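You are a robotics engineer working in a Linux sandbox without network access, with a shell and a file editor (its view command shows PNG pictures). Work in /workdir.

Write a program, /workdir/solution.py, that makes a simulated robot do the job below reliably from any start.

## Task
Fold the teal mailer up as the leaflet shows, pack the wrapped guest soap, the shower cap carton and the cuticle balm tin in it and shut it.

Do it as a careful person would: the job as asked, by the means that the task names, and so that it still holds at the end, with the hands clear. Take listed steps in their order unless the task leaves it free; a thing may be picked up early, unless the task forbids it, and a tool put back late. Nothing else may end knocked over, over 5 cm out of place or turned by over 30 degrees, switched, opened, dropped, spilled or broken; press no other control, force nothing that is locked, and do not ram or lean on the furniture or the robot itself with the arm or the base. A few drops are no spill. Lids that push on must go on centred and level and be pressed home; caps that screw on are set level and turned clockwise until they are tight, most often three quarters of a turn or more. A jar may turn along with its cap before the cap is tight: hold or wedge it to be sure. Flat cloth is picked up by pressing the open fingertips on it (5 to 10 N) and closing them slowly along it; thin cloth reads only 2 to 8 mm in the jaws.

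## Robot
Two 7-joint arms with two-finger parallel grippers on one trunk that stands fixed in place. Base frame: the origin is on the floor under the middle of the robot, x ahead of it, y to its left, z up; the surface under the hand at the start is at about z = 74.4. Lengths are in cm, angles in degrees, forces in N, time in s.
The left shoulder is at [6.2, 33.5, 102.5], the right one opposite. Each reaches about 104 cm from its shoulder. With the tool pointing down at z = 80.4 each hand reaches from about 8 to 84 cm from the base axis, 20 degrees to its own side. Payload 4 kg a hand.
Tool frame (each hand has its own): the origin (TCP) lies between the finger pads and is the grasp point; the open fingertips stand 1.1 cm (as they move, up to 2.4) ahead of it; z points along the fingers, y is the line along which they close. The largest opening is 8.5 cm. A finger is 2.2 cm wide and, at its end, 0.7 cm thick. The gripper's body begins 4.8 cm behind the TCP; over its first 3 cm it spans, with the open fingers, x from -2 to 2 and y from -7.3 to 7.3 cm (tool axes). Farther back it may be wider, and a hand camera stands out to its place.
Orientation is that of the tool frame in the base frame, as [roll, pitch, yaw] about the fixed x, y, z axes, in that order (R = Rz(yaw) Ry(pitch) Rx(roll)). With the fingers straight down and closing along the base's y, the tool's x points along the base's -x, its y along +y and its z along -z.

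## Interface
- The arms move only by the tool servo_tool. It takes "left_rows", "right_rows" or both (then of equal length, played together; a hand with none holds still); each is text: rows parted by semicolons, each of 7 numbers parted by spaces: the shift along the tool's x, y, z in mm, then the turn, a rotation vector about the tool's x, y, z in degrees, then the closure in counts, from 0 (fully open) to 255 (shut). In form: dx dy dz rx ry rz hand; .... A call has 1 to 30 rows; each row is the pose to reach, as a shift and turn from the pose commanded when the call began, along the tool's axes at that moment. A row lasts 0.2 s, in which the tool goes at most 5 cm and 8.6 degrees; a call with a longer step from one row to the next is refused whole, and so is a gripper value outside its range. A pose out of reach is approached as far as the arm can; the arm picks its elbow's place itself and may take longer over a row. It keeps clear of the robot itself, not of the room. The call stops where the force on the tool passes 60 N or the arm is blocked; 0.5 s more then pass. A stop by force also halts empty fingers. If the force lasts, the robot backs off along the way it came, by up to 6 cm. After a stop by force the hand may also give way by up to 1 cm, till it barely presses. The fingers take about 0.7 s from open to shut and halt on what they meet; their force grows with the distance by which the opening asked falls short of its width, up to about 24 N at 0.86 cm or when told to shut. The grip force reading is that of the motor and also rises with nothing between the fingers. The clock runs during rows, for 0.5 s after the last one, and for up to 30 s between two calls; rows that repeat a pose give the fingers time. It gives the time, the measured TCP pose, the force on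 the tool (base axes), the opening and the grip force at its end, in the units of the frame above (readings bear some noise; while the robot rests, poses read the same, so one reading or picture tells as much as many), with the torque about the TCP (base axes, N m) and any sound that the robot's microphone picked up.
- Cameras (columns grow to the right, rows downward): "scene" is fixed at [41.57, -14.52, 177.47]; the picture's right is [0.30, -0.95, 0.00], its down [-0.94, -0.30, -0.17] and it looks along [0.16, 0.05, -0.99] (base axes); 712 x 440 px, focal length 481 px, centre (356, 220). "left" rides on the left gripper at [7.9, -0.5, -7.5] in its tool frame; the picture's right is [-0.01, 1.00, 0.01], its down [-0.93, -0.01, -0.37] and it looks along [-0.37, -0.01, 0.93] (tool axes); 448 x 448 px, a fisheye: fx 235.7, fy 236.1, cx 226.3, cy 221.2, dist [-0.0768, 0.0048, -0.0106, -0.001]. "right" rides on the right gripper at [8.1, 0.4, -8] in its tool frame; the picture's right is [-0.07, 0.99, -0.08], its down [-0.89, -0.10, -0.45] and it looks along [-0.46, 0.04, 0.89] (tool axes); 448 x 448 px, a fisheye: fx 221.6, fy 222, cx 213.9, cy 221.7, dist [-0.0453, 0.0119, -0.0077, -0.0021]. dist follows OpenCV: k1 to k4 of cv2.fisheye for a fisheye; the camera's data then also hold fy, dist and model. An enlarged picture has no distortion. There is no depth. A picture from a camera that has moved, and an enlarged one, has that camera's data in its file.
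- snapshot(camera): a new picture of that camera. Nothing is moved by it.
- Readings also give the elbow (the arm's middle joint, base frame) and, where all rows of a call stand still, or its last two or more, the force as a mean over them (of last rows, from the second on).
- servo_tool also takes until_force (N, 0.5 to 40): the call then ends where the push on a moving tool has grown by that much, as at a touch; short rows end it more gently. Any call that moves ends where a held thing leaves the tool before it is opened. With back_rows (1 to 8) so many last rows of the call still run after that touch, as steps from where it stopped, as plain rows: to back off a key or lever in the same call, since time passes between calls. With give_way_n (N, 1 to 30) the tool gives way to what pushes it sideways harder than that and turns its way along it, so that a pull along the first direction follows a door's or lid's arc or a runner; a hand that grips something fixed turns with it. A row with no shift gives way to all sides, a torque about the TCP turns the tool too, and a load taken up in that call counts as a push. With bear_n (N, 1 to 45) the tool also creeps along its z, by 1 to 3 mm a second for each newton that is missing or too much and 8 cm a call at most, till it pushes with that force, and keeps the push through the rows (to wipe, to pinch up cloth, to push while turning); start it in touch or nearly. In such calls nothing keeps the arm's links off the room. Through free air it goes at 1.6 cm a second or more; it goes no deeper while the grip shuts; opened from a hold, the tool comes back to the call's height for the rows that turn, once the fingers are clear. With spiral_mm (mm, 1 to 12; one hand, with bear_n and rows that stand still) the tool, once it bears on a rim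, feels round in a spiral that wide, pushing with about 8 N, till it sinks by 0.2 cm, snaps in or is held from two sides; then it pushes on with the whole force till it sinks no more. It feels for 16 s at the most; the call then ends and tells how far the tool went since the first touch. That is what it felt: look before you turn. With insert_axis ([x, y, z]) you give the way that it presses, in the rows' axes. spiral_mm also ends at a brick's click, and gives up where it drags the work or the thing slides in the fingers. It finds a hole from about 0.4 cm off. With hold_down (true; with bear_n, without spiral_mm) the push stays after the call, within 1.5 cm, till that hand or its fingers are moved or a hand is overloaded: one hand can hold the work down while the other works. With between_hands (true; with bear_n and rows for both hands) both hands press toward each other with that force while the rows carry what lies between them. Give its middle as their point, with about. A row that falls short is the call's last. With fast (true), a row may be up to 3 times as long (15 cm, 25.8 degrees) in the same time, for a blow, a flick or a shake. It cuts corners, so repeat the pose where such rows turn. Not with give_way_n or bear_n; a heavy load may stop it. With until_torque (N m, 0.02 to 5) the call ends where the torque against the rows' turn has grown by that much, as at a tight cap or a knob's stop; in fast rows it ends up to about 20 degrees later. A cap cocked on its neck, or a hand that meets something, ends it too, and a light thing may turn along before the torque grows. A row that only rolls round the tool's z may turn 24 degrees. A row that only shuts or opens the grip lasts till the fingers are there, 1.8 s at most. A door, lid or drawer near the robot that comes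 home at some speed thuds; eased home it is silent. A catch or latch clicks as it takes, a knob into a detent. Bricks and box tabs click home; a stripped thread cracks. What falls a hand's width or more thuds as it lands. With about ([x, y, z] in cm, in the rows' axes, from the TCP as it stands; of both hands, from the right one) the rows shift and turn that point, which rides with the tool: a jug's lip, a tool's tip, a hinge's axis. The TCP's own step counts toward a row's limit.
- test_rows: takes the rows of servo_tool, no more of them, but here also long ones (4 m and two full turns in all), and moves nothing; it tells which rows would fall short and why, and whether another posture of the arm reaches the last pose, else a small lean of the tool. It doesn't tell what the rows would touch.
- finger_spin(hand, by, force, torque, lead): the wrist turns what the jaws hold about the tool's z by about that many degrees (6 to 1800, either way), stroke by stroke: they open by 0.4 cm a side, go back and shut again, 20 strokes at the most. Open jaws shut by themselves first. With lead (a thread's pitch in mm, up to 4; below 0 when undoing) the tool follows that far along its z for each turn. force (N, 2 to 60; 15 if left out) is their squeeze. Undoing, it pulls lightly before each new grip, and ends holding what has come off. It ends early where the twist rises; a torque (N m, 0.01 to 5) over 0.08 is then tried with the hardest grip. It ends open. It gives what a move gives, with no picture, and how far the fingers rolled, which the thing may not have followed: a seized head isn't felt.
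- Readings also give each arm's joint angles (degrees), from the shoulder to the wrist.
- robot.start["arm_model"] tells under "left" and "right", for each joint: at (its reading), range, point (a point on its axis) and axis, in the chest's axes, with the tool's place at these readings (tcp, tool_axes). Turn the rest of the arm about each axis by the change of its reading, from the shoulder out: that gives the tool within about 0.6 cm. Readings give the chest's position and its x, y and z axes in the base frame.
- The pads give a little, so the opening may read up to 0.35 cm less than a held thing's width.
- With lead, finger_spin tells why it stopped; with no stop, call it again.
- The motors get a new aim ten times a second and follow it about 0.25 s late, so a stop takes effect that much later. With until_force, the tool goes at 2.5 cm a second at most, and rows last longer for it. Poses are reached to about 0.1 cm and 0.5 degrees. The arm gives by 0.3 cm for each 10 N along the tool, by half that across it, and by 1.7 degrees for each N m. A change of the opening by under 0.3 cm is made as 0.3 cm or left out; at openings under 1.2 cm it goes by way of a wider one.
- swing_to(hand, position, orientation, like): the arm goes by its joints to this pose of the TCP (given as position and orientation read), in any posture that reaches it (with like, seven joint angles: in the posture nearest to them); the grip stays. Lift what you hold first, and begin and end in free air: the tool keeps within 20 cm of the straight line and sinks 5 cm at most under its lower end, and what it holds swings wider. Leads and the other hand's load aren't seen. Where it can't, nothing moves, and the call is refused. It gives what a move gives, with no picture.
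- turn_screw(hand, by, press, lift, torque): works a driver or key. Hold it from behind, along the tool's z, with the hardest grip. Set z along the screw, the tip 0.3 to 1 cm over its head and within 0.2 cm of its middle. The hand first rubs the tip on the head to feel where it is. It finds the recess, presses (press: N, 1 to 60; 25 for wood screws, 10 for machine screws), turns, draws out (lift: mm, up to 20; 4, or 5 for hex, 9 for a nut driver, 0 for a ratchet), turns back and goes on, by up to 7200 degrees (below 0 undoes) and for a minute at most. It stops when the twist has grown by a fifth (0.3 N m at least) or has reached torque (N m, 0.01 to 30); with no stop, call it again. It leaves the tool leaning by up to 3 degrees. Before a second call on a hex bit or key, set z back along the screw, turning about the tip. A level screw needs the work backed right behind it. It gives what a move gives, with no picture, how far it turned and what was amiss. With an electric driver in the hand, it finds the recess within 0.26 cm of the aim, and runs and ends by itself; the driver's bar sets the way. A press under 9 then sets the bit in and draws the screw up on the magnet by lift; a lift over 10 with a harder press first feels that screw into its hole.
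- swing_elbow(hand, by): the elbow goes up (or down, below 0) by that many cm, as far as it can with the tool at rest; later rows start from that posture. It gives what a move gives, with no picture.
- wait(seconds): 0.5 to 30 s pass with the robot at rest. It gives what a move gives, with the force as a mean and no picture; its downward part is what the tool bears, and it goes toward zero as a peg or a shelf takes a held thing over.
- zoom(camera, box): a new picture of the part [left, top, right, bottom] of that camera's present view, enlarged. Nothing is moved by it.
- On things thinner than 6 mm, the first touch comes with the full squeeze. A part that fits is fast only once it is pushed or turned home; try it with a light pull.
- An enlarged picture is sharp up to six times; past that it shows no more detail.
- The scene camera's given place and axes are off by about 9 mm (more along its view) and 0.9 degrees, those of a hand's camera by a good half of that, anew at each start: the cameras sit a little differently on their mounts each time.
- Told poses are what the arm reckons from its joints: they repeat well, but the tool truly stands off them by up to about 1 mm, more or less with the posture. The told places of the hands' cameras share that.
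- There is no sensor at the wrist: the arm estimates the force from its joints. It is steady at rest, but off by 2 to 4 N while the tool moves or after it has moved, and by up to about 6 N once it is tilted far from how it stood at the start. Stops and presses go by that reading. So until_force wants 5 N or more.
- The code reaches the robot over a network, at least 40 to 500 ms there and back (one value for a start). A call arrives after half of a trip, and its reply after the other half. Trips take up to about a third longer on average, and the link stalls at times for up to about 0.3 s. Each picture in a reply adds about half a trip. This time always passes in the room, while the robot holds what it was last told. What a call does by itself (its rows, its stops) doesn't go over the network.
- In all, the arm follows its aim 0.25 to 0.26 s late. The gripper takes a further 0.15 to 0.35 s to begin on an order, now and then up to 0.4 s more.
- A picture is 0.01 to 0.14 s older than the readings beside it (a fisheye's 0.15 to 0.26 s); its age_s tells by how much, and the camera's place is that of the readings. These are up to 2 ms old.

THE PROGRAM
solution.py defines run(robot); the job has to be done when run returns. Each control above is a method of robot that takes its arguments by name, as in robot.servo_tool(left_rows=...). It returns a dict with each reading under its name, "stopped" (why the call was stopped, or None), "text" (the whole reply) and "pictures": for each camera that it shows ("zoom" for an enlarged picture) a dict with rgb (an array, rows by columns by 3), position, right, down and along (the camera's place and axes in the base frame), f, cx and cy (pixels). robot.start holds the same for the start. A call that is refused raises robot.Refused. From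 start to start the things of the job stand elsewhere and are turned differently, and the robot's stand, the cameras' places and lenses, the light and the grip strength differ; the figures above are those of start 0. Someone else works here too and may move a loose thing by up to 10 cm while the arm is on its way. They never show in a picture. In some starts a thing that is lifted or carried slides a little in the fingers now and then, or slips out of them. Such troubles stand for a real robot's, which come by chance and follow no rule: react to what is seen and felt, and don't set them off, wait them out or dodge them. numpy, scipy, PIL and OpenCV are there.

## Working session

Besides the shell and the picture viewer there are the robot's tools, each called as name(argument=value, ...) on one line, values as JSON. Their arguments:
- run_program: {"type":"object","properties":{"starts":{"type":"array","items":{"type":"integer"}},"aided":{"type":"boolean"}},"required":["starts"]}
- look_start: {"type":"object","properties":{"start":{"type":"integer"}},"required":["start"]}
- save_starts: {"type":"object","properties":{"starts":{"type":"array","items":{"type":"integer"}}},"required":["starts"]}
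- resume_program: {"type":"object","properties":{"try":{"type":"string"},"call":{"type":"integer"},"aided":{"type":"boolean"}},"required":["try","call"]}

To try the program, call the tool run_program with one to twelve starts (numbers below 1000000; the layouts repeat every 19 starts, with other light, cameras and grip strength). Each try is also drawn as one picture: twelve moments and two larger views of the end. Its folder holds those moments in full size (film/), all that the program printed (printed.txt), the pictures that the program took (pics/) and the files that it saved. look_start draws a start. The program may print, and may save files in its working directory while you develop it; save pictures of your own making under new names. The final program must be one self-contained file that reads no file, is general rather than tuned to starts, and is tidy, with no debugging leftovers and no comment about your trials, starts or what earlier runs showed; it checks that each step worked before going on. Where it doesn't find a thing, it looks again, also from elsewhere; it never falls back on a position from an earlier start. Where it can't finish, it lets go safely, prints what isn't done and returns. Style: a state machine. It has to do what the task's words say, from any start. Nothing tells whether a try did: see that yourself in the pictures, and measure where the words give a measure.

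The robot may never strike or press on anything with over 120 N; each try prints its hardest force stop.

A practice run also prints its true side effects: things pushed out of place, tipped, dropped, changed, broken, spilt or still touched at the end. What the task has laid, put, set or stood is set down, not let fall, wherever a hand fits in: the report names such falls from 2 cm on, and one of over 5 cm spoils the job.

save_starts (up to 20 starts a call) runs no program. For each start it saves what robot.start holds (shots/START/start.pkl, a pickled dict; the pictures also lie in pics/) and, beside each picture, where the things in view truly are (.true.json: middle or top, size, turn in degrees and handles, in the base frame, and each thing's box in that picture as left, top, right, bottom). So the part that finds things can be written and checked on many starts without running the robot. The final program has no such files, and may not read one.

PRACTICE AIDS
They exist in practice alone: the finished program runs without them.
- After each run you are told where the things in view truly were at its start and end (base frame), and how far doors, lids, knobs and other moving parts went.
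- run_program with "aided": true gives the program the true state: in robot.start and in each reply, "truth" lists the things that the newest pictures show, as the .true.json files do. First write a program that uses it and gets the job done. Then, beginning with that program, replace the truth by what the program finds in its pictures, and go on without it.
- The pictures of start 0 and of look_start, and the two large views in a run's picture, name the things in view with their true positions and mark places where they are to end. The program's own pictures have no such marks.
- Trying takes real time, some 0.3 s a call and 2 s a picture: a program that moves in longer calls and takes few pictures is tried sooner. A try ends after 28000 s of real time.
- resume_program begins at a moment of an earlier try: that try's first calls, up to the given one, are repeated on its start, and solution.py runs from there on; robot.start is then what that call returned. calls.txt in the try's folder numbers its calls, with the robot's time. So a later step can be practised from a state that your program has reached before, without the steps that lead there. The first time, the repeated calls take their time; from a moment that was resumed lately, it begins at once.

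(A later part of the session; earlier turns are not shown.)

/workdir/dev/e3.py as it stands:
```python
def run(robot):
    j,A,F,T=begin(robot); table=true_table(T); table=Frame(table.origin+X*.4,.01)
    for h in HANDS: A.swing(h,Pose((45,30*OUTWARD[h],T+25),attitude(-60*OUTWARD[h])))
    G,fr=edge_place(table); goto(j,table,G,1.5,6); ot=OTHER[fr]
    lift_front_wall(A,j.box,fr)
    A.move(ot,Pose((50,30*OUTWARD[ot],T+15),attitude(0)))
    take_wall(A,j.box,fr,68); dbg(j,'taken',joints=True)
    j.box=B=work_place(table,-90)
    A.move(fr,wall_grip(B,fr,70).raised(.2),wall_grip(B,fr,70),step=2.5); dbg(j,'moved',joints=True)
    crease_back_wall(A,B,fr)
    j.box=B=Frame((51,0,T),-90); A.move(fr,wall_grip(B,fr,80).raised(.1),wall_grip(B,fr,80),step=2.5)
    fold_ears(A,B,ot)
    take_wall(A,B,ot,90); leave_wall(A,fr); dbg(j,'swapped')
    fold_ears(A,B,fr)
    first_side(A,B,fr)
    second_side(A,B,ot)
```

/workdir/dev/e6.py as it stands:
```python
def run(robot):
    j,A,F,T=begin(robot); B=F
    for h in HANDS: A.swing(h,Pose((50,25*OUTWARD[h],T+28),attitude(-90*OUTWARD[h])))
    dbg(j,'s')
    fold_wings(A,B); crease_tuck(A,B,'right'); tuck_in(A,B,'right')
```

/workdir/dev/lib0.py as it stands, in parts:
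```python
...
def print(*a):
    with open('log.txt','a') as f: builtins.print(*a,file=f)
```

```bash
cd /workdir && cat dev/mock.py; nproc; free -g
```

```text
"""Rough offline replica built from my own measurements: hinged blank, floating grippers, IK check."""
import mujoco, numpy as np, pickle, math, cv2, json
from scipy.spatial.transform import Rotation as Rot
from scipy.spatial import ConvexHull
def ahead(w): return math.sqrt(5.75**2-(w/2-.57)**2)-3.3
def rect(a,b,c,d): return [(a,c),(b,c),(b,d),(a,d)]
PAN={'base':(None,None,None,rect(-9.58,9.58,-5.6,5.6),0),
 'front wall':('base',(0,-5.6),(-1,0),rect(-9.33,9.33,-11.4,-5.6),18.7),
 'back wall':('base',(0,5.6),(1,0),rect(-9.33,9.33,5.6,11.39),18.7),
 'lid':('back wall',(0,11.39),(1,0),rect(-8.75,8.75,11.39,22.36),17.5),
 'tuck flap':('lid',(0,22.36),(1,0),[(-8.3,22.36),(8.3,22.36),(8.3,25.5),(7.7,26.9),(6.3,27.5),(-6.3,27.5),(-7.7,26.9),(-8.3,25.5)],16.6)}
for n,s in (('right',1),('left',-1)):
    m=lambda P,t=1:[(s*a,t*b) for a,b in P]
    ear=[(9.33,5.85),(14.3,5.85),(14.7,6.25),(14.7,9.7),(12.1,11.05),(9.33,11.2)]
    PAN[n+' front ear']=('front wall',(s*9.33,0),(0,-s),m(ear,-1),5.35); PAN[n+' back ear']=('back wall',(s*9.33,0),(0,-s),m(ear),5.35)
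    PAN[n+' outer wall']=('base',(s*9.58,0),(0,-s),m(rect(9.58,15.38,-5.6,5.6)),11.2)
    PAN[n+' wall top']=(n+' outer wall',(s*15.38,0),(0,-s),m(rect(15.38,15.87,-5.3,5.3)),10.6)
    PAN[n+' inner wall']=(n+' wall top',(s*15.87,0),(0,-s),m([(15.87,-5.3),(21.5,-5),(21.5,5),(15.87,5.3)]),10.6)
    PAN[n+' lid wing']=('lid',(s*8.75,0),(0,-s),m([(8.75,11.68),(9.7,11.84),(10.5,12.2),(11.25,12.76),(12.2,13.76),(13.75,16.1),(13.8,20.05),(8.75,21.85)]),10.2)
EDGES={0:(36,-7),1:(31,-14),2:(41,9),3:(29,-.5),4:(37,4),5:(40,-4),6:(39,0),7:(40,-14),8:(26.3,-13.4),9:(35,12),10:(36,-14),11:(33,8),12:(34,-7),13:(35,8),14:(31,-1),15:(39,-11),16:(35,-14),17:(34.2,-2.2),18:(42.5,4)}
class Refused(Exception): pass
class Arm:
    def __init__(s,m,c):
        s.q0=np.radians(m['at']); s.q=s.q0.copy(); s.lim=np.radians(m['range']); s.P=np.array(m['point'])+c; s.A=np.array(m['axis']); s.t=np.array(m['tcp'])+c; s.R=Rot.from_matrix(np.array(m['tool_axes']).T).as_matrix()
    def fk(s,q):
        R=np.eye(3); t=np.zeros(3); P=[];A=[]
        for i in range(7):
            P.append(R@s.P[i]+t); A.append(R@s.A[i]); Ri=cv2.Rodrigues(s.A[i]*(q[i]-s.q0[i]))[0]; t=t+R@(s.P[i]-Ri@s.P[i]); R=R@Ri
        return R@s.t+t,R@s.R,np.array(P),np.array(A)
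    def ik(s,p,R,n=12):
        mid=s.lim.mean(1); half=(s.lim[:,1]-s.lim[:,0])/2
        for i in range(n):
            t,Q,P,A=s.fk(s.q); e=np.r_[(p-t)/30,cv2.Rodrigues(R@Q.T)[0].ravel()]; J=np.vstack([np.cross(A,t-P).T/30,A.T])
            Ji=J.T@np.linalg.inv(J@J.T+1e-4*np.eye(6)); x=(s.q-mid)/half
            d=Ji@e-((np.eye(7)-Ji@J)@((x+3*x**7)/half))*(.08 if i<n-3 else 0)
            s.q=np.clip(s.q+d*min(1,.3/max(abs(d).max(),1e-9)),*s.lim.T)
        t,Q,s.pts,_=s.fk(s.q); return np.linalg.norm(p-t)+30*np.linalg.norm(cv2.Rodrigues(R@Q.T)[0])
class Mock:
    Refused=Refused
    def __init__(s,layout=17,k=1.,hard=.3,frac=.55,mu=1.,muc=.4,box=None,sets={},items=True,physics=True,quiet=False):
        st=pickle.load(open(f'/workdir/shots/{layout}/start.pkl','rb')); s.st=st; s.frac=frac; s.hard=hard; s.quiet=quiet
        th={t['name']:t for c in('left','right','scene') for t in json.load(open(f'/workdir/shots/{layout}/pics/000_{c}.true.json'))['things']}
        M=th['teal mailer']; s.T=T=M['foot_top_z'][0]; s.edge=ex,ea=EDGES[layout]; bx,by,byaw=box or (*M['centre'][:2],M['yaw'])
        f=lambda *a:' '.join('%.5f'%(v/100) for v in a)
        def body(n):
            par,h,ax,P,L=PAN[n]; lo,hi=np.min(P,0),np.max(P,0)
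            shape=f'type="box" pos="{f(*(lo+hi)/2,0)}" size="{f(*(hi-lo)/2,.09)}"' if len(P)==4 and 'inner' not in n else f'type="mesh" mesh="{n}"'
            j='<freejoint name="box"/>' if par is None else f'<joint name="{n}" pos="{f(*h,0)}" axis="{ax[0]} {ax[1]} 0" stiffness="{k*.0095*L}" damping="{2e-4*L}" armature="2e-5" frictionloss="{1e-4*L}" range="-170 {100 if "top" in n else 172}"/>'
            return f'<body name="{n}" '+(f'pos="{f(bx,by,T+.1)}" euler="0 0 {byaw}"' if par is None else '')+f'>{j}<geom name="{n}" {shape} density="230" friction="{muc}" rgba=".1 .6 .6 1"/>'+''.join(body(c) for c in PAN if PAN[c][0]==n)+'</body>'
        X='<mujoco><option timestep="0.001" integrator="implicitfast" cone="elliptic" impratio="10"><flag midphase="disable" multiccd="enable"/></option><default><geom solref=".003 1" solimp=".98 .999 .0005"/></default><asset>'
        for n,v in PAN.items(): X+=f'<mesh name="{n}" vertex="'+' '.join(f(a,b,z) for a,b in v[3] for z in(-.09,.09))+'"/>'
        c,sn=math.cos(math.radians(ea)),math.sin(math.radians(ea))
        X+=f'</asset><worldbody><geom name="table" type="box" size=".35 .8 .015" pos="{f(ex+35*c,35*sn,T-1.5)}" euler="0 0 {ea}" friction=".4" rgba=".7 .7 .5 1"/>'+body('base')
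        s.items={}
        for n in ('wrapped guest soap','shower cap carton','cuticle balm tin') if items else ():
            t=s.items[n]=th[n]; X+=f'<body name="{n}" pos="{f(*t["centre"])}" euler="0 0 {t["yaw"]}"><freejoint/><geom name="{n}" type="box" size="{f(*np.array(t["size"])/2)}" mass=".03" friction=".4" rgba=".9 .5 .7 1"/></body>'
        E=A=''
        for h in 'lr':
            X+=f'<body name="m{h}" mocap="true" pos="0 0 2"/><body name="{h}" pos="0 0 2" gravcomp="1"><freejoint name="{h}"/><inertial pos="0 0 0" mass="1" diaginertia=".02 .02 .02"/>'
            ct='contype="2" conaffinity="5"' if h=='l' else 'contype="4" conaffinity="3"'
            G=lambda n,ty,sz,p,e='0 0 0',fr=.6:f'<geom name="{h}.{n}" type="{ty}" size="{f(*sz)}" pos="{f(*p)}" euler="{e}" {ct} friction="{fr}" rgba=".35 .35 .35 1"/>'
            X+=G('palm','box',(1.6,3.8,2),(0,0,-6.9))+G('body','cylinder',(3.75,2.3),(0,0,-10.8))+G('wrist','cylinder',(4.4,10),(0,0,-23))+G('cam','box',(1.4,1.4,1.4),(8.7,0,-9),'0 -25 0')+G('stalk','box',(2.3,.6,.4),(5.7,0,-10.5),'0 -25 0')+G('module','box',(2.3,4.6,1.4),(6.2,0,-14.5))+G('plug','box',(1.3,1.8,2.3),(-5,0,-10.2))
            for i,sg in enumerate((1,-1)):
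                X+=G(f'link{i}','box',(1.95,.6,2.6),(0,sg*5,-5),'10 0 0')+G(f'inlink{i}','box',(1.95,.6,3.2),(0,sg*2,-5),'10 0 0')
                X+=f'<body name="{h}f{i}" gravcomp="1"><inertial pos="0 0 0" mass=".05" diaginertia="1e-5 1e-5 1e-5"/><joint name="{h}y{i}" type="slide" axis="0 {sg} 0" damping="60" armature=".3"/><joint name="{h}z{i}" type="slide" axis="0 0 1" damping="200" armature=".3"/>'+G(f'pad{i}','box',(1.1,.32,1.9),(0,sg*.32,-1.9),fr=mu)+G(f'knee{i}','box',(1.35,1.55,.55),(0,sg*1.7,-4.7),f'{-20*sg} 0 0')+'</body>'
                A+=f'<position joint="{h}y{i}" kp="5600" forcerange="-24 24"/><position joint="{h}z{i}" kp="50000"/>'
            X+='</body>'; E+=f'<weld body1="m{h}" body2="{h}" solref="-880 -60" solimp=".5 .5 .1"/><joint joint1="{h}y0" joint2="{h}y1" solref=".003 1"/>'
        s.m=m=mujoco.MjModel.from_xml_string(X+f'</worldbody><equality>{E}</equality><actuator>{A}</actuator></mujoco>'); s.d=d=mujoco.MjData(m)
        s.names=[n for n in PAN if n!='base']; s.adr=np.array([m.joint(n).qposadr[0] for n in s.names]); s.latched=set(); s.jid=np.array([m.joint(n).id for n in s.names]); s.M0=k*.0023*np.array([PAN[n][4] for n in s.names]); s.peak=np.full(len(s.names),.21)
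        for n,v in sets.items():
            for a,nn in zip(s.adr,s.names):
                if n in nn and (n!='lid' or nn==n): m.qpos_spring[a]=d.qpos[a]=math.radians(v); s.peak[s.names.index(nn)]=.21+math.radians(v)/frac
        s.arm={h:Arm(st['arm_model'][h],np.array(st['chest position'])) for h in('left','right')}
        s.cmd={h:[np.array(st[h+'_position']),Rot.from_euler('xyz',st[h+'_orientation'],degrees=True),8.5] for h in s.arm}; s.w={h:8.5 for h in s.arm}
        s.seen={}; s.warn={}; s.sound=''; s.frames=[]
        for h in s.arm: s.place(h)
        s.play({},.3); s.seen={}; s.start=s.reply(); s.start.update(pictures=st['pictures'],arm_model=st['arm_model']); s.start['chest position']=st['chest position']
    def place(s,h):
        p,R,w=s.cmd[h]; s.d.joint(h[0]).qpos[:]=np.r_[p/100,np.roll(R.as_quat(),1)]
        for i in (0,1): s.d.joint(f'{h[0]}y{i}').qpos[0]=s.w[h]/200; s.d.joint(f'{h[0]}z{i}').qpos[0]=ahead(s.w[h])/100
    def force(s,h): return (s.d.body(h[0]).xpos-s.d.mocap_pos[int(h=='right')])*1650
    def play(s,to,dur,until=None):
        m,d=s.m,s.d; n=max(1,round(dur/.01)); fr={h:list(v) for h,v in s.cmd.items()}; f6=np.zeros(6)
        Q={h:np.roll((fr[h][1]*Rot.from_rotvec(np.outer(np.arange(1,n+1)/n,(fr[h][1].inv()*to.get(h,fr[h])[1]).as_rotvec()))).as_quat(),1,1) for h in fr}
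        for k in range(n):
            for i,h in enumerate(s.arm):
                b=to.get(h,fr[h]); d.mocap_pos[i]=(fr[h][0]+(b[0]-fr[h][0])*(k+1)/n)/100; d.mocap_quat[i]=Q[h][k]
                s.w[h]+=min(.12,max(-.12,b[2]-s.w[h])); w=min(8.5,max(0,d.joint(h[0]+'y0').qpos[0]*200)); a=ahead(w)
                d.ctrl[4*i:4*i+4]=[(s.w[h] if s.w[h]>.01 or w<.08 else -.8)/200,a/100]*2
                for g,p,q in (('link',(w/2+2.6,a-5),(5.5+1.1*w/8.5,-6.3-2.6*w/8.5)),('inlink',(w/2+.95,a-4.3),(1.3,-7.5))):
                    for ii,sg in enumerate((1,-1)):
                        G=m.geom(f'{h[0]}.{g}{ii}'); t=-sg*math.atan2(p[0]-q[0],p[1]-q[1])/2; G.pos[:]=0,sg*(p[0]+q[0])/200,(p[1]+q[1])/200; G.quat[:]=math.cos(t),math.sin(t),0,0
            mujoco.mj_step(m,d,10)
            q=d.qpos[s.adr]; s.peak=np.maximum(s.peak,abs(q)); gap=s.peak-s.frac*(s.peak-.21); free=m.jnt_stiffness[s.jid]<2.9
            m.qpos_spring[s.adr[free]]=np.clip(m.qpos_spring[s.adr],q-gap,q+.6*gap)[free]; m.jnt_stiffness[s.jid[free]]=(s.M0*(1+s.hard*(s.peak-.21)/1.57)/gap)[free]
            for sd in('left','right'):
                J=[d.joint(f'{sd} {x}') for x in('outer wall','wall top','inner wall')]; q=np.degrees([x.qpos[0] for x in J])
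                if sd not in s.latched and q[0]>85 and q.sum()>267:
                    s.latched.add(sd); s.sound+='\nsound: a click'
                    for x in J: jj=m.joint(x.name); jj.stiffness[0]=3; m.dof_damping[jj.dofadr[0]]=.05; m.qpos_spring[jj.qposadr[0]]=math.radians(80 if 'top' in x.name else 99.5 if 'inner' in x.name else 90)
            s.F={'l':np.zeros(3),'r':np.zeros(3)}
            if k%4==3 or k==n-1:
                tot={}
                for ci,c in enumerate(d.contact):
                    a,b=m.geom(c.geom1).name,m.geom(c.geom2).name
                    if a[1]!='.' and b[1]!='.' and 'table' in (a,b): continue
                    mujoco.mj_contactForce(m,d,ci,f6); key=tuple(sorted((a,b),key=lambda x:(x[1]!='.',x))); tot[key]=tot.get(key,0)+f6[0]
                    for x,sg in((a,-1),(b,1)):
                        if x[1]=='.': s.F[x[0]]+=sg*f6[:3]@c.frame.reshape(3,3)
                for key,v in tot.items(): s.seen[key]=max(s.seen.get(key,0),v)
                if until and any(np.linalg.norm(s.F[h[0]]-s.F0[h[0]])>until for h in to):
                    for i,h in enumerate(s.arm): s.cmd[h]=[d.body(h[0]).xpos*100,Rot.from_quat(np.roll(d.body(h[0]).xquat,-1)),s.cmd[h][2]]
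                    return True
        s.cmd.update({h:list(v) for h,v in to.items()})
    def reach(s,h,p,R):
        a=s.arm[h]; e=a.ik(p,R.as_matrix()); mg=np.degrees(np.minimum(a.q-a.lim[:,0],a.lim[:,1]-a.q))
        def W(k,v): s.warn[h[0]+':'+k]=max(s.warn.get(h[0]+':'+k,-999),round(float(v),1))
        if e>.3: W('SHORT',e)
        for i in np.where(mg<[4,4,4,3,4,4,10])[0]: W('j%d'%(i+1),abs(math.degrees(a.q[i])))
        for x in np.linspace(p,a.pts[5],5):
            if x[0]<21 and abs(x[1])<43 and 80<x[2]<95: W('beam',21-x[0])
        ex,ea=s.edge
        for x in list(np.linspace(p,a.pts[5],4)):
            v=(x[0]-ex)*math.cos(math.radians(ea))+x[1]*math.sin(math.radians(ea))+4.5-42-.25*(x[2]-s.T)
            if v>0 and x[2]<s.T+35 and x[0]>68: W('leaflet?',v)
    def reply(s,stopped=None):
        d=s.d; r={'t':d.time,'stopped':stopped,'text':'t: 0'+s.sound,'pictures':{}}; s.sound=''
        for h in s.arm:
            b=d.body(h[0]); r.update({h+'_position':list(b.xpos*100),h+'_orientation':list(Rot.from_quat(np.roll(b.xquat,-1)).as_euler('xyz',degrees=True)),h+'_ft_force':list(s.F[h[0]]),h+'_gripper_width':d.joint(h[0]+'y0').qpos[0]*200,h+'_joint angles':list(np.degrees(s.arm[h].q)),h+'_wrist_torque':[0,0,0],h+'_elbow':list(s.arm[h].fk(s.arm[h].q)[2][3])})
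        def T(n,b,**k):
            R=d.body(b).xmat.reshape(3,3); return dict(name=n,centre=list(d.body(b).xpos*100),yaw=math.degrees(math.atan2(R[1,0],R[0,0])),tilt=round(math.degrees(math.acos(min(1,R[2,2])))),foot_top_z=[s.T,s.T+.2],**k)
        r['truth']=[T('teal mailer','base')]+[T(n,n,size=t['size']) for n,t in s.items.items()]+[dict(name='teal mailer '+n,now=math.degrees(d.qpos[a])) for n,a in zip(s.names,s.adr)]
        return r
    def servo_tool(s,left_rows=None,right_rows=None,until_force=None):
        rows={h:np.array([x.split() for x in t.split(';')],float) for h,t in(('left',left_rows),('right',right_rows)) if t}; c={h:list(v) for h,v in s.cmd.items()}; s.F0=s.F
        for i in range(len(next(iter(rows.values())))):
            to={h:(c[h][0]+c[h][1].apply(r[i,:3]/10),c[h][1]*Rot.from_rotvec(r[i,3:6],degrees=True),8.5*(1-r[i,6]/255)) for h,r in rows.items()}
            L=max(np.linalg.norm(to[h][0]-s.cmd[h][0]) for h in to)
            if L>5 or max((to[h][1].inv()*s.cmd[h][1]).magnitude() for h in to)>.1501 or any(not 0<=r[i,6]<=255 for r in rows.values()): raise Refused('row')
            for h in to: s.reach(h,*to[h][:2])
            if s.play(to,max(.2,L/2.5) if until_force else .2,until_force): s.play({},.5); return s.reply('stopped in row %d: touch'%(i+1))
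        s.play({},.6); return s.reply()
    def swing_to(s,hand,position,orientation,like):
        s.cmd[hand][:2]=np.array(position),Rot.from_euler('xyz',orientation,degrees=True); a=s.arm[hand]; a.q=np.radians(like); a.ik(s.cmd[hand][0],s.cmd[hand][1].as_matrix(),40); s.place(hand); s.play({},.2); return s.reply()
    def wait(s,seconds): s.play({},min(seconds,1)); return s.reply()
    def zoom(s,**k): s.frames.append(s.views()); return s.reply()
    def report(s):
        sh=lambda n:n if n[1]=='.' else ''.join(x[0] for x in n.split()) if ' ' in n else n
        o=' '.join('%s/%s:%.0f'%(sh(a),sh(b),v) for (a,b),v in sorted(s.seen.items()) if v>(.3 if a[1]=='.' else 1.5))+(' WARN %s'%s.warn if s.warn else ''); s.seen={}; s.warn={}; return o
    def views(s):
        m,d=s.m,s.d; B=d.body('base'); R0=B.xmat.reshape(3,3); yaw=math.atan2(R0[1,0],R0[0,0]); faces=[]
        for g in range(1,m.ngeom):
            z=m.geom_size[g]
            if m.geom_type[g]==7: i=m.geom_dataid[g]; V=m.mesh_vert[m.mesh_vertadr[i]:][:m.mesh_vertnum[i]]
            elif m.geom_type[g]==6: V=np.array([(a,b,c) for a in(-1,1) for b in(-1,1) for c in(-1,1)])*z
            else: V=np.array([(z[0]*math.cos(a),z[0]*math.sin(a),c*z[1]) for a in np.arange(10)*.628 for c in(-1,1)])
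            V=(V@d.geom_xmat[g].reshape(3,3).T+d.geom_xpos[g]-B.xpos)*100-(0,0,7); H=ConvexHull(V); faces+=[(V[t],e,m.geom_rgba[g,2::-1]) for t,e in zip(H.simplices,H.equations)]
        out=[]; yy,xx=np.mgrid[:260,:340]; xx=(xx-170)/7; yy=(130-yy)/7
        for az,el in((-1.1,.55),(0,.02)):
            a=az+yaw; w=np.array([math.cos(a)*math.cos(el),math.sin(a)*math.cos(el),math.sin(el)]); r=np.array([-math.sin(a),math.cos(a),0]); u=np.cross(w,r); im=np.full((260,340,3),235,np.uint8); zb=np.full((260,340),-1e9)
            for V,e,c in faces:
                if e[:3]@w<1e-3: continue
                k=np.zeros((260,340),np.uint8); cv2.fillConvexPoly(k,np.int32(np.c_[170+7*V@r,130-7*V@u]),1); k=k>0
                z=np.clip(-(e[3]+xx[k]*(e[:3]@r)+yy[k]*(e[:3]@u))/(e[:3]@w),(V@w).min(),(V@w).max()); ok=z>zb[k]; k[k]=ok; zb[k]=z[ok]; im[k]=c*255*(.8+.45*(e[:3]@(.6*u+.6*r+.5*w)))
            out.append(im)
        return np.hstack(out)
2
               total        used        free      shared  buff/cache   available
Mem:               3           0           3           0           0           3
Swap:              0           0           0
```

View /workdir/start0/pics/000_scene.png

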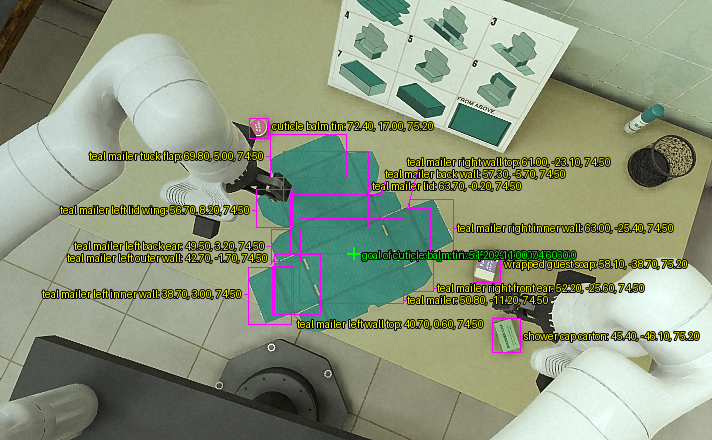

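View /workdir/dev/leaf.png

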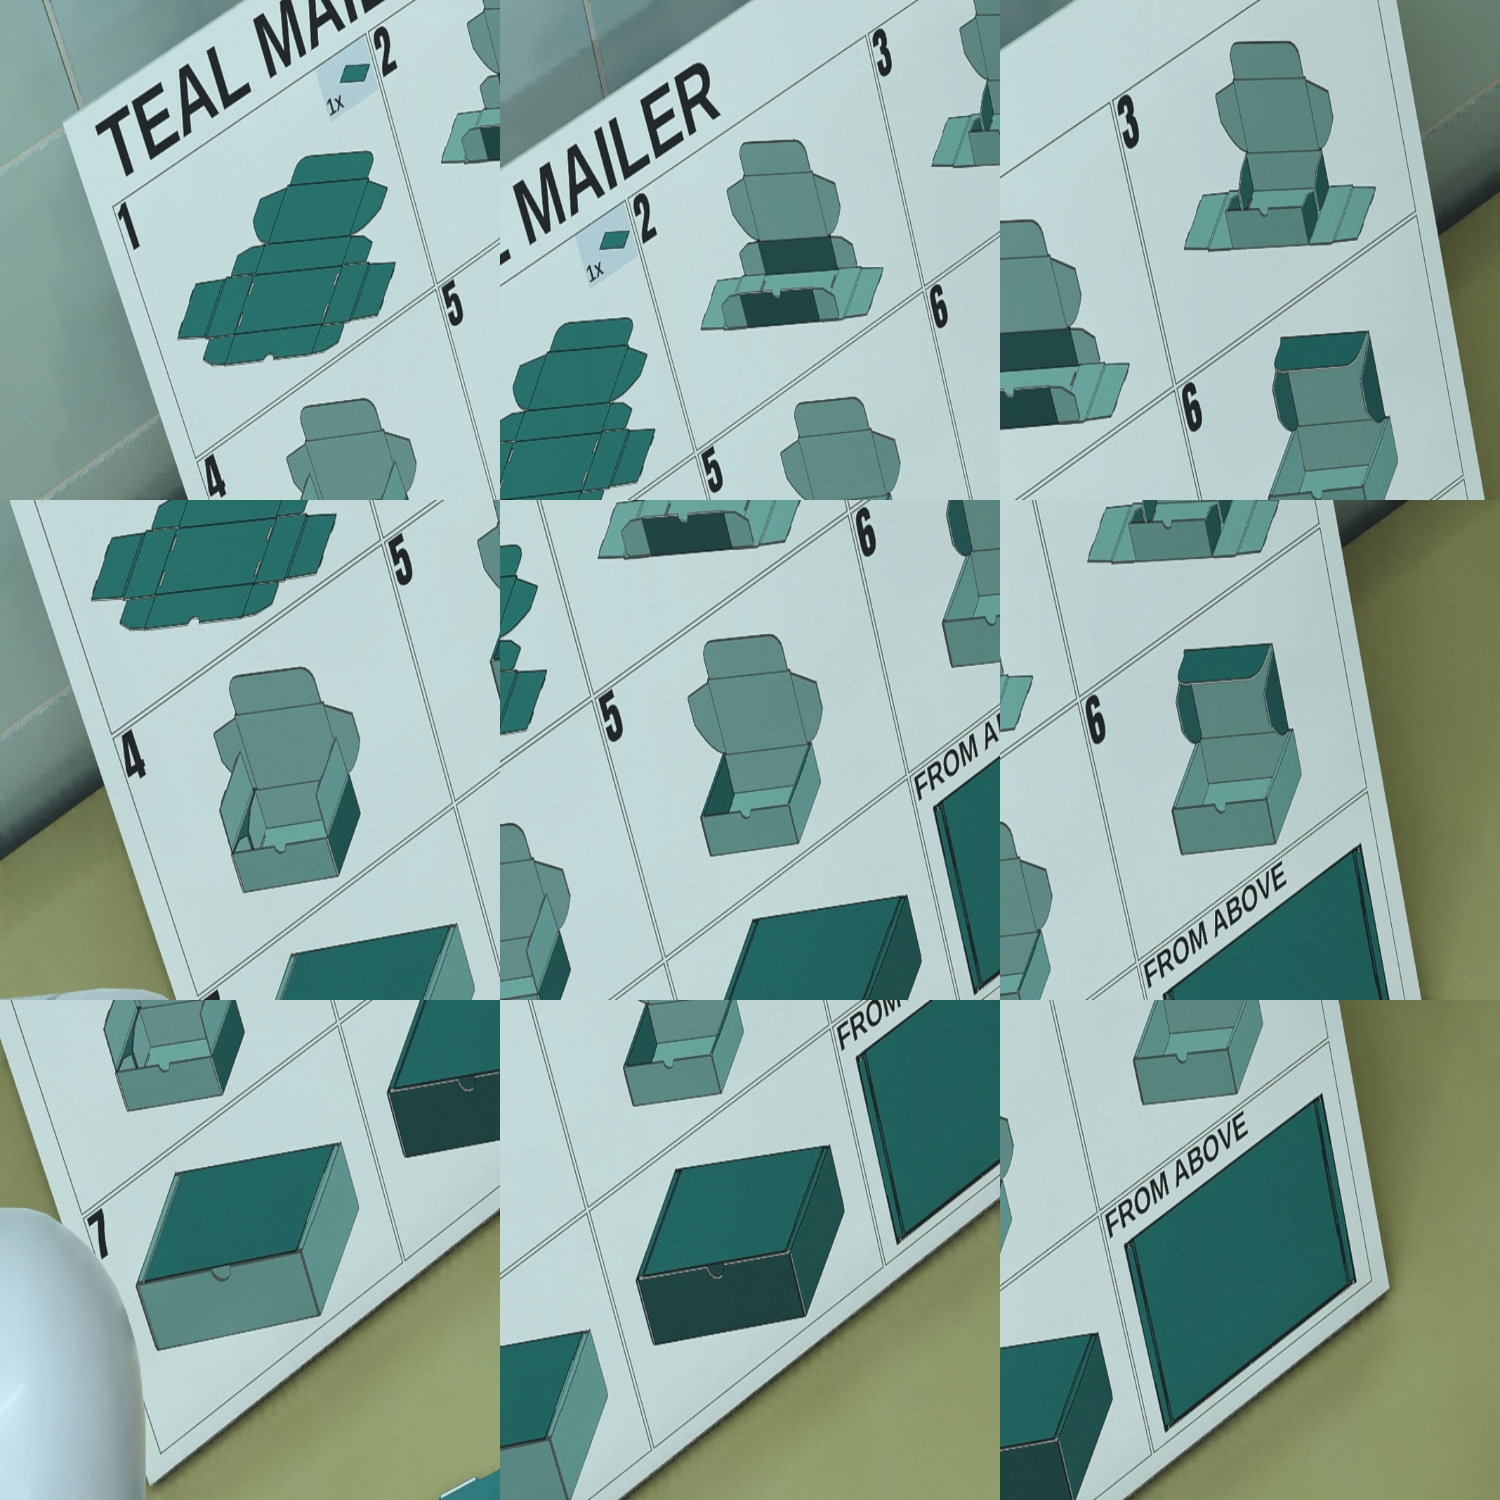

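```bash
cd /workdir && dev/B e3.py && sed -i "s/if len(P)==4 and 'inner' not in n else/if (len(P)==4 or 'tuck' in n) and 'inner' not in n else/" dev/mock.py
```

```text
(no output)
```

run_program(starts=[17], aided=true)

```text
start 17: the program crashed; ended at 161 s after 64 calls; force stops 0; side effects: guest box left front ear is still touched; guest box left dust is still touched; picture: runs/029_start17/film.png
truly, at the start (base frame, cm): teal mailer middle [51.9, 2.8, 74.9], turned -97.0 degrees; wrapped guest soap middle [64.2, -23.4, 75.7], turned -145.0 degrees; teal mailer inside top [52.3, 2.8, 75.0], turned -97.0 degrees; shower cap carton middle [40.5, -25.9, 75.7], turned -27.0 degrees; cuticle balm tin middle [47.4, 33.3, 75.6], turned -134.0 degrees; teal mailer right inner wall middle [49.7, -15.8, 74.9], turned to 0.0 degrees (shut 90.0, open 0.0); teal mailer right wall top middle [50.1, -12.7, 74.9], turned to 0.0 degrees (shut 90.0, open 0.0); teal mailer right outer wall middle [50.4, -9.6, 74.9], turned to -0.0 degrees (shut 90.0, open 0.0); teal mailer left front ear middle [45.1, 15.5, 74.9], turned to -0.0 degrees (shut 90.0, open 0.0); teal mailer right back ear middle [58.8, -9.9, 74.9], turned to 0.0 degrees (shut 90.0, open 0.0); teal mailer right front ear middle [42.3, -7.9, 74.9], turned to -0.0 degrees (shut 90.0, open 0.0); teal mailer left outer wall middle [53.4, 15.2, 74.9], turned to -0.0 degrees (shut 90.0, open 0.0); teal mailer left wall top middle [53.8, 18.3, 74.9], turned to 0.0 degrees (shut 90.0, open 0.0); teal mailer front wall middle [43.5, 3.8, 74.9], turned to 0.0 degrees (shut 90.0, open 0.0); teal mailer left inner wall middle [54.2, 21.4, 74.9], turned to 0.0 degrees (shut 90.0, open 0.0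); teal mailer right lid wing middle [67.6, -10.1, 74.9], turned to 0.0 degrees (shut 90.0, open 0.0)
truly, at the end (base frame, cm): teal mailer middle [50.8, -0.1, 74.9], turned -91.0 degrees; wrapped guest soap middle [64.2, -23.4, 75.7], turned -145.0 degrees; teal mailer inside top [51.2, -0.1, 75.0], turned -91.0 degrees; shower cap carton middle [40.5, -25.9, 75.7], turned -27.0 degrees; cuticle balm tin middle [44.5, 36.0, 75.6], turned -167.0 degrees; teal mailer left back ear middle [54.3, 9.2, 77.8], turned to 88.7 degrees (shut 90.0, open 0.0); teal mailer left front ear middle [47.9, 9.5, 77.6], turned to 84.2 degrees (shut 90.0, open 0.0); teal mailer left lid wing middle [56.9, 10.7, 86.4], turned to 5.4 degrees (shut 90.0, open 0.0); teal mailer left outer wall middle [51.1, 12.4, 75.2], turned to 5.5 degrees (shut 90.0, open 0.0); teal mailer right wall top middle [50.6, -9.5, 80.8], turned to 74.2 degrees (shut 90.0, open 0.0); teal mailer left wall top middle [51.2, 15.5, 75.5], turned to 0.0 degrees (shut 90.0, open 0.0); teal mailer right front ear middle [47.5, -9.4, 77.6], turned to 89.5 degrees (shut 90.0, open 0.0); teal mailer right inner wall middle [50.6, -9.2, 78.0], turned to 104.9 degrees (shut 90.0, open 0.0); teal mailer right outer wall middle [50.6, -9.7, 77.8], turned to 89.7 degrees (shut 90.0, open 0.0); teal mailer back wall middle [56.5, -0.2, 77.8], turned to 87.6 degrees (shut 90.0, open 0.0); teal mailer left inner wall middle [51.2, 18.6, 75.8], turned to 0.0 degrees (shut 90.0, open 0.0)
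truly, parts that move: teal mailer right inner wall turns from 90 (shut) to 0 (open) degrees: 0 at the start, 0 to 106.9 on the way, 104.9 at the end; teal mailer right wall top turns from 90 (shut) to 0 (open) degrees: 0 at the start, -0.1 to 100.5 on the way, 74.2 at the end; teal mailer right outer wall turns from 90 (shut) to 0 (open) degrees: -0 at the start, -2.1 to 89.8 on the way, 89.7 at the end; teal mailer left front ear turns from 90 (shut) to 0 (open) degrees: -0 at the start, -0 to 172 on the way, 84.2 at the end; teal mailer right back ear turns from 90 (shut) to 0 (open) degrees: 0 at the start, -2.2 to 172 on the way, 89.5 at the end; teal mailer right front ear turns from 90 (shut) to 0 (open) degrees: -0 at the start, -0 to 170.4 on the way, 89.5 at the end; teal mailer left outer wall turns from 90 (shut) to 0 (open) degrees: -0 at the start, -2.2 to 19.5 on the way, 5.5 at the end; teal mailer left wall top turns from 90 (shut) to 0 (open) degrees: 0 at the start, 0 to 0 on the way, 0 at the end
Traceback (most recent call last):
  File "solution.py", line 626, in run
    second_side(A,B,ot)
    ~~~~~~~~~~~^^^^^^^^
  File "solution.py", line 461, in second_side
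    take_wall(arms, box, holder, 90)
    ~~~~~~~~~^^^^^^^^^^^^^^^^^^^^^^^
  File "solution.py", line 338, in take_wall
    arms.move(hand, grip.opened(4).backed(7), grip.opened(4).backed(5), grip.opened(4), grip.opened(2), *[grip] * 4)
    ~~~~~~~~~^^^^^^^^^^^^^^^^^^^^^^^^^^^^^^^^^^^^^^^^^^^^^^^^^^^^^^^^^^^^^^^^^^^^^^^^^^^^^^^^^^^^^^^^^^^^^^^^^^^^^^^
  File "solution.py", line 172, in move
    return self.together({hand: list(poses)}, **options)
           ~~~~~~~~~~~~~^^^^^^^^^^^^^^^^^^^^^^^^^^^^^^^^
  File "solution.py", line 199, in together
    raise Setback('a pose is out of reach')
<run_path>.Setback: a pose is out of reach
```

```bash
cd /workdir && dev/L | cut -c1-260 | tail -24
```

```text
over #12 t=31 |l[1. 3.1 0.5] F[ 4 -1 20] w7.4[ 0 49 -18 100 -10 47 -51] |r[ 6.5 -13.1 0.3] F[ 1 3 -1] w0.0[ 17 61 -32 145 12 -53 44] |M[0. 0. 0.1] 0 0
up #14 t=37 |l[1. 3.2 0.5] F[ 3 -1 20] w7.4[ 0 49 -18 100 -10 47 -51] |r[ 7.1 -2.9 3.3] F[2 1 1] w0.0[ 17 54 -36 127 11 -30 37] |M[0. 0. 0.1] 0 0 fw=135
  ! stopped in row 4 (left hand): the held thing left the tool; the commanded pose is now the measured one
free #17 t=43 |l[1. 3.2 8.6] F[ 1 0 -2] w7.1 |r[ 6. -12. 8.9] F[ 0 -1 -1] w0.0 |M[0. 0. 0.1] 0 0 fw=67
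taken #19 t=51 |l[-7.5 18.9 15. ] F[ 0 -2 -1] w0.0[-11 27 -21 98 11 57 -14] |r[ 4.2 -6.8 3.1] F[-2 3 0] w0.2[ -4 52 -45 112 0 16 116] |M[0. 0. 0.1] 0 0 fw=68
moved #20 t=53 |l[-30. 3. 15.] F[ 1 -1 -1] w0.0[-11 27 -21 98 11 57 -14] |r[ 4.3 -6.7 3.2] F[-2 -1 -1] w0.2[ -1 43 -41 138 -21 -26 93] |M[0. 0.1 0.2] 0 0 fw=70
back over #26 t=63 |l[-6.5 20.6 0.3] F[ 1 -2 10] w0.0 |r[ 4.3 14.5 11. ] F[-2 2 5] w0.2 |M[ 0. 10.2 3.6] 0 141 bw=141 fw=-52 llw=1 low=-2 row=-2
back up #30 t=72 |l[-28. 10. 12.] F[ 0 -1 -2] w0.0 |r[ 4.2 -6.6 3.7] F[ 0 -1 12] w0.2 |M[0. 0.5 0.1] 0 0 bw=57 fw=67 llw=1
back ear #34 t=81 |l[5.6 7.2 2.3] F[ 1 -2 1] w0.0 |r[-3.9 -5.7 4. ] F[ 4 -4 16] w0.2 |M[ 0.4 -0.1 0.1] 0 0 bw=32 fw=90 lbe=172 llw=1
front ear #36 t=89 |l[ 5.8 -3.8 2.7] F[-1 0 -2] w0.0 |r[-3.9 -5.7 4. ] F[ 3 -4 14] w0.2 |M[ 0.4 -0.1 0.1] 0 0 bw=44 fw=90 lbe=89 lfe=172
ears #38 t=91 |l[14.6 -3.5 10.2] F[-1 -1 -1] w0.0 |r[-3.9 -5.7 4. ] F[ 4 -4 14] w0.2 |M[ 0.4 -0.1 0.1] 0 0 bw=44 fw=90 lbe=89 lfe=88
swapped #40 t=98 |l[-4.3 -5.6 3.4] F[ 0 -1 0] w0.2 |r[ 8. -5.7 10.4] F[-2 1 -2] w2.5 |M[-0.3 -0.1 0.1] 0 0 bw=44 fw=90 lbe=89 lfe=88
back ear #43 t=104 |l[-4.3 -5.5 3.4] F[ 0 0 -1] w0.2 |r[5.5 7.1 2.3] F[-1 -1 -1] w0.0 |M[-0.3 0. 0.1] 0 0 bw=33 fw=90 lbe=89 lfe=88 rbe=172
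front ear #45 t=112 |l[-4.3 -5.6 3.4] F[ 0 -2 -1] w0.2 |r[ 5.8 -3.8 2.7] F[0 0 1] w0.0 |M[-0.3 0. 0.1] 0 0 bw=44 fw=89 lbe=89 lfe=88 rbe=89 rfe=170
ears #47 t=114 |l[-4.3 -5.5 3.4] F[ 0 -1 0] w0.2 |r[14.6 -3.6 10.2] F[-1 0 -1] w0.0 |M[-0.3 0. 0.1] 0 0 bw=44 fw=89 lbe=89 lfe=88 rbe=89 rfe=87
under #49 t=118 |l[-5.6 -6.6 4.8] F[ 1 -2 2] w0.2 |r[17.3 -0.5 6.2] F[-1 0 -2] w0.0 |M[-0.8 -0.1 3.3] 0 19 fw=69 lbe=89 lfe=88 low=20 rbe=89 rfe=87 riw=1 row=3 rwt=2
raised #50 t=122 |l[-4.2 -6.6 3.1] F[ 0 -1 1] w0.2 |r[10.1 -0.5 9.3] F[-2 1 -2] w0.0 |M[-0.2 0. 0.1] 0 0 fw=70 lbe=89 lfe=88 low=6 rbe=89 rfe=88 riw=5 row=86 rwt=6
upright #54 t=135 |l[8.3 1.9 6.8] F[ 1 -3 -1] w8.5 |r[-4.3 -5.5 3.3] F[0 0 2] w0.2 |M[-0. 0.1 0.1] 0 0 fw=90 lbe=89 lfe=88 llw=12 low=6 l=3 rbe=89 rfe=87 row=41 rwt=1
held #57 t=137 |l[8.3 2. 6.2] F[ 0 -2 8] w8.5 |r[-4.2 -5.5 3.3] F[1 1 0] w0.2 |M[0.1 0.1 0.1] 0 0 bw=92 fw=90 lbe=89 lfe=89 llw=6 low=6 rbe=89 rfe=87 row=40 rwt=1
raised #59 t=145 |l[-8.3 2.1 6.1] F[ 1 -1 6] w8.5 |r[10.2 -0.5 9.3] F[-2 2 0] w0.0 |M[-0.1 -0.1 0.1] -1 0 lbe=89 lfe=88 llw=6 low=6 rbe=89 rfe=89 riw=4 row=87 rwt=4
rolled #60 t=151 |l[-8.3 2. 6.2] F[ 0 -2 6] w8.5 |r[ 8.8 -0.5 3.4] F[-1 -1 0] w1.9 |M[-0.1 -0.1 0.1] -2 0 lbe=89 lfe=89 llw=6 low=6 rbe=90 rfe=90 riw=57 row=89 rwt=100
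squeezed #61 t=154 |l[-8.3 2. 6.1] F[ 0 -2 6] w8.5 |r[9.5 0.1 1.4] F[ 1 -1 5] w0.6 |M[ 0.1 -0.2 0.1] -1 0 lbe=89 lfe=84 llw=5 low=6 rbe=90 rfe=90 riw=107 row=90 rwt=73
side #63 t=157 |l[-8.3 2. 6.1] F[ 0 -2 6] w8.5 |r[ 9.4 -3.6 8.4] F[ 0 -1 -1] w3.0 |M[ 0.1 -0.2 0.1] -1 0 lbe=89 lfe=84 llw=5 low=6 rbe=90 rfe=90 riw=105 row=90 rwt=74
  ! right hand out of reach, approached as far as the arm can: row 12 (row 12: joint 7 at its end (1 is at the shoulder); short by 0.1 cm and 6.0 degrees)
```

```bash
cd /workdir && ls runs/029_start17; tail -3 runs/029_start17/calls.txt | cut -c1-300; python3 -c "
import pickle
s=pickle.load(open('shots/17/start.pkl','rb'))
import numpy as np
for h in ('left','right'):
  m=s['arm_model'][h]
  print(h,m['range'])
"; grep -h "\]\[\|w[0-9.]*\[" runs/02[6-9]*/log.txt | cut -c1-200 | head -20
```

```text
calls.txt
film
film.png
log.txt
pics
printed.txt
solution.py
62 156.9 s servo_tool
63 157.1 s zoom
64 161.0 s servo_tool
left [[-175.0, 175.0], [-126.0, 126.0], [-175.0, 175.0], [2.0, 145.0], [-175.0, 175.0], [-117.0, 117.0], [-175.0, 175.0]]
right [[-175.0, 175.0], [-126.0, 126.0], [-175.0, 175.0], [2.0, 145.0], [-175.0, 175.0], [-117.0, 117.0], [-175.0, 175.0]]
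over #14 t=32 |l[0.9 3.1 0.5] F[ 4 -4 21] w7.4[ 0 49 -18 99 -10 47 -51] |r[ 6.4 -12.9 0.4] F[ 1 3 -1] w0.0[ 18 60 -30 145 14 -54 42] |M[0. 0. 0.1] 0 0
up #16 t=39 |l[0.9 3.1 0.5] F[ 3 -3 21] w7.4[ 0 49 -18 99 -10 47 -51] |r[ 7.1 -2.7 3.4] F[1 0 0] w0.0[ 18 53 -34 127 13 -30 34] |M[0. 0. 0.1] 0 0 fw=136
taken #21 t=54 |l[-7.6 19. 15. ] F[ 0 -1 -1] w0.0[-11 27 -21 98 11 57 -14] |r[ 5. -6.8 3.2] F[-2 1 -2] w0.2[ -6 54 -47 112 6 17 112] |M[0. 0. 0.1] 0 0 fw=68
moved #22 t=56 |l[-30. 3. 15.] F[ 0 -1 -1] w0.0[-11 27 -21 98 11 57 -14] |r[ 5. -6.7 3.2] F[-3 0 0] w0.2[ -2 42 -39 138 -16 -24 89] |M[0. 0. 0.2] 0 0 fw=70
over #12 t=31 |l[1. 3.1 0.5] F[ 4 -1 20] w7.4[ 0 49 -18 100 -10 47 -51] |r[ 6.5 -13.1 0.3] F[ 1 3 -1] w0.0[ 17 61 -32 145 12 -53 44] |M[0. 0. 0.1] 0 0
up #14 t=37 |l[1. 3.2 0.5] F[ 3 -1 20] w7.4[ 0 49 -18 100 -10 47 -51] |r[ 7.1 -2.9 3.3] F[2 1 1] w0.0[ 17 54 -36 127 11 -30 37] |M[0. 0. 0.1] 0 0 fw=135
taken #19 t=51 |l[-7.5 18.9 15. ] F[ 0 -2 -1] w0.0[-11 27 -21 98 11 57 -14] |r[ 4.2 -6.8 3.1] F[-2 3 0] w0.2[ -4 52 -45 112 0 16 116] |M[0. 0. 0.1] 0 0 fw=68
moved #20 t=53 |l[-30. 3. 15.] F[ 1 -1 -1] w0.0[-11 27 -21 98 11 57 -14] |r[ 4.3 -6.7 3.2] F[-2 -1 -1] w0.2[ -1 43 -41 138 -21 -26 93] |M[0. 0.1 0.2] 0 0 fw=70
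```

```bash
cd /workdir && N=8 dev/M e6.py "quiet=1,items=0,box=(54,0,-90),sets={'ear':89,' wall':90,'front wall':86,'back wall':86}" | sed -E 's/ (lbe|lfe|rbe|rfe|liw|riw|low|row|lwt|rwt)=[0-9]+//g' | cut -c1-330
```

```text
s |M[ 0. -0. 0.1] 0 0 bw=85 fw=86
wings taken |M[-0. 0.2 0.1] 0 0 bw=90 fw=87  >> l.pad0/llw:24 l.pad1/llw:24 r.pad0/rlw:24 r.pad1/rlw:24
wings in |M[0. 0.4 0.1] -0 0 bw=92 fw=87 llw=96 l=54 rlw=96  >> l.pad0/llw:31 l.pad1/llw:28 r.pad0/rlw:30 r.pad1/rlw:31
tuck taken |M[0. 0.3 0.1] 0 0 bw=92 fw=87 llw=96 l=54 rlw=88  >> l.pad0/llw:36 l.pad1/llw:37 r.pad0/rlw:1 r.pad0/tf:24 r.pad1/tf:24 WARN {'r:j4': 145.0, 'r:SHORT': 1.6}
rel |M[0. 0.3 0.1] 0 0 bw=92 fw=87 llw=88 l=54 rlw=88  >> l.pad1/llw:1 r.pad0/tf:24 r.pad1/tf:24 WARN {'l:j4': 145.0, 'l:SHORT': 1.6}
rim |M[0. 0.3 0.1] 0 0 bw=92 fw=87 llw=88 l=54 rlw=88  >> l.pad0/lwt:7 l.pad1/lwt:7 r.pad0/tf:24 r.pad1/tf:24
tuck bent |M[-0. 0.9 0.2] 3 1 bw=90 fw=87 llw=88 l=33 rlw=86 tf=87  >> l.pad0/lwt:7 l.pad1/lwt:8 r.link0/rlw:13 r.pad0/tf:27 r.pad1/tf:24 rbe/riw:9 rfe/riw:5 riw/rlw:16
tuck free |M[0.1 0.7 0.1] 2 0 bw=92 fw=87 llw=88 l=37 rlw=87 tf=42  >> l.pad0/lwt:6 l.pad1/lwt:8 r.link0/rlw:3 r.pad0/tf:26 r.pad1/tf:23 rbe/riw:3 riw/rlw:5
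tuck under |M[0.1 0.7 0.1] 2 0 bw=84 fw=87 llw=89 l=61 rlw=88 tf=83  >> l.pad0/lwt:5 l.pad1/lwt:7 r.pad0/tf:2 r.pad1/tf:1 WARN {'r:j4': 143.2}
tuck in |M[0.1 0.7 0.1] 2 0 bw=84 fw=90 llw=88 l=85 rlw=88 tf=71  >> l.pad0/lwt:5 l.pad1/lwt:7 lfe/low:2 r.pad0/tf:3
pressed |M[-0.3 2. 0.1] 6 0 bw=92 fw=92 llw=88 l=88 rlw=88 tf=42  >> l.pad0/lwt:4 l.pad1/lwt:5 l.pad1/lid:2 r.pad0/tf:2
shut |M[-0.3 2. 0.1] 6 0 bw=92 fw=87 llw=88 l=82 rlw=88 tf=42
```

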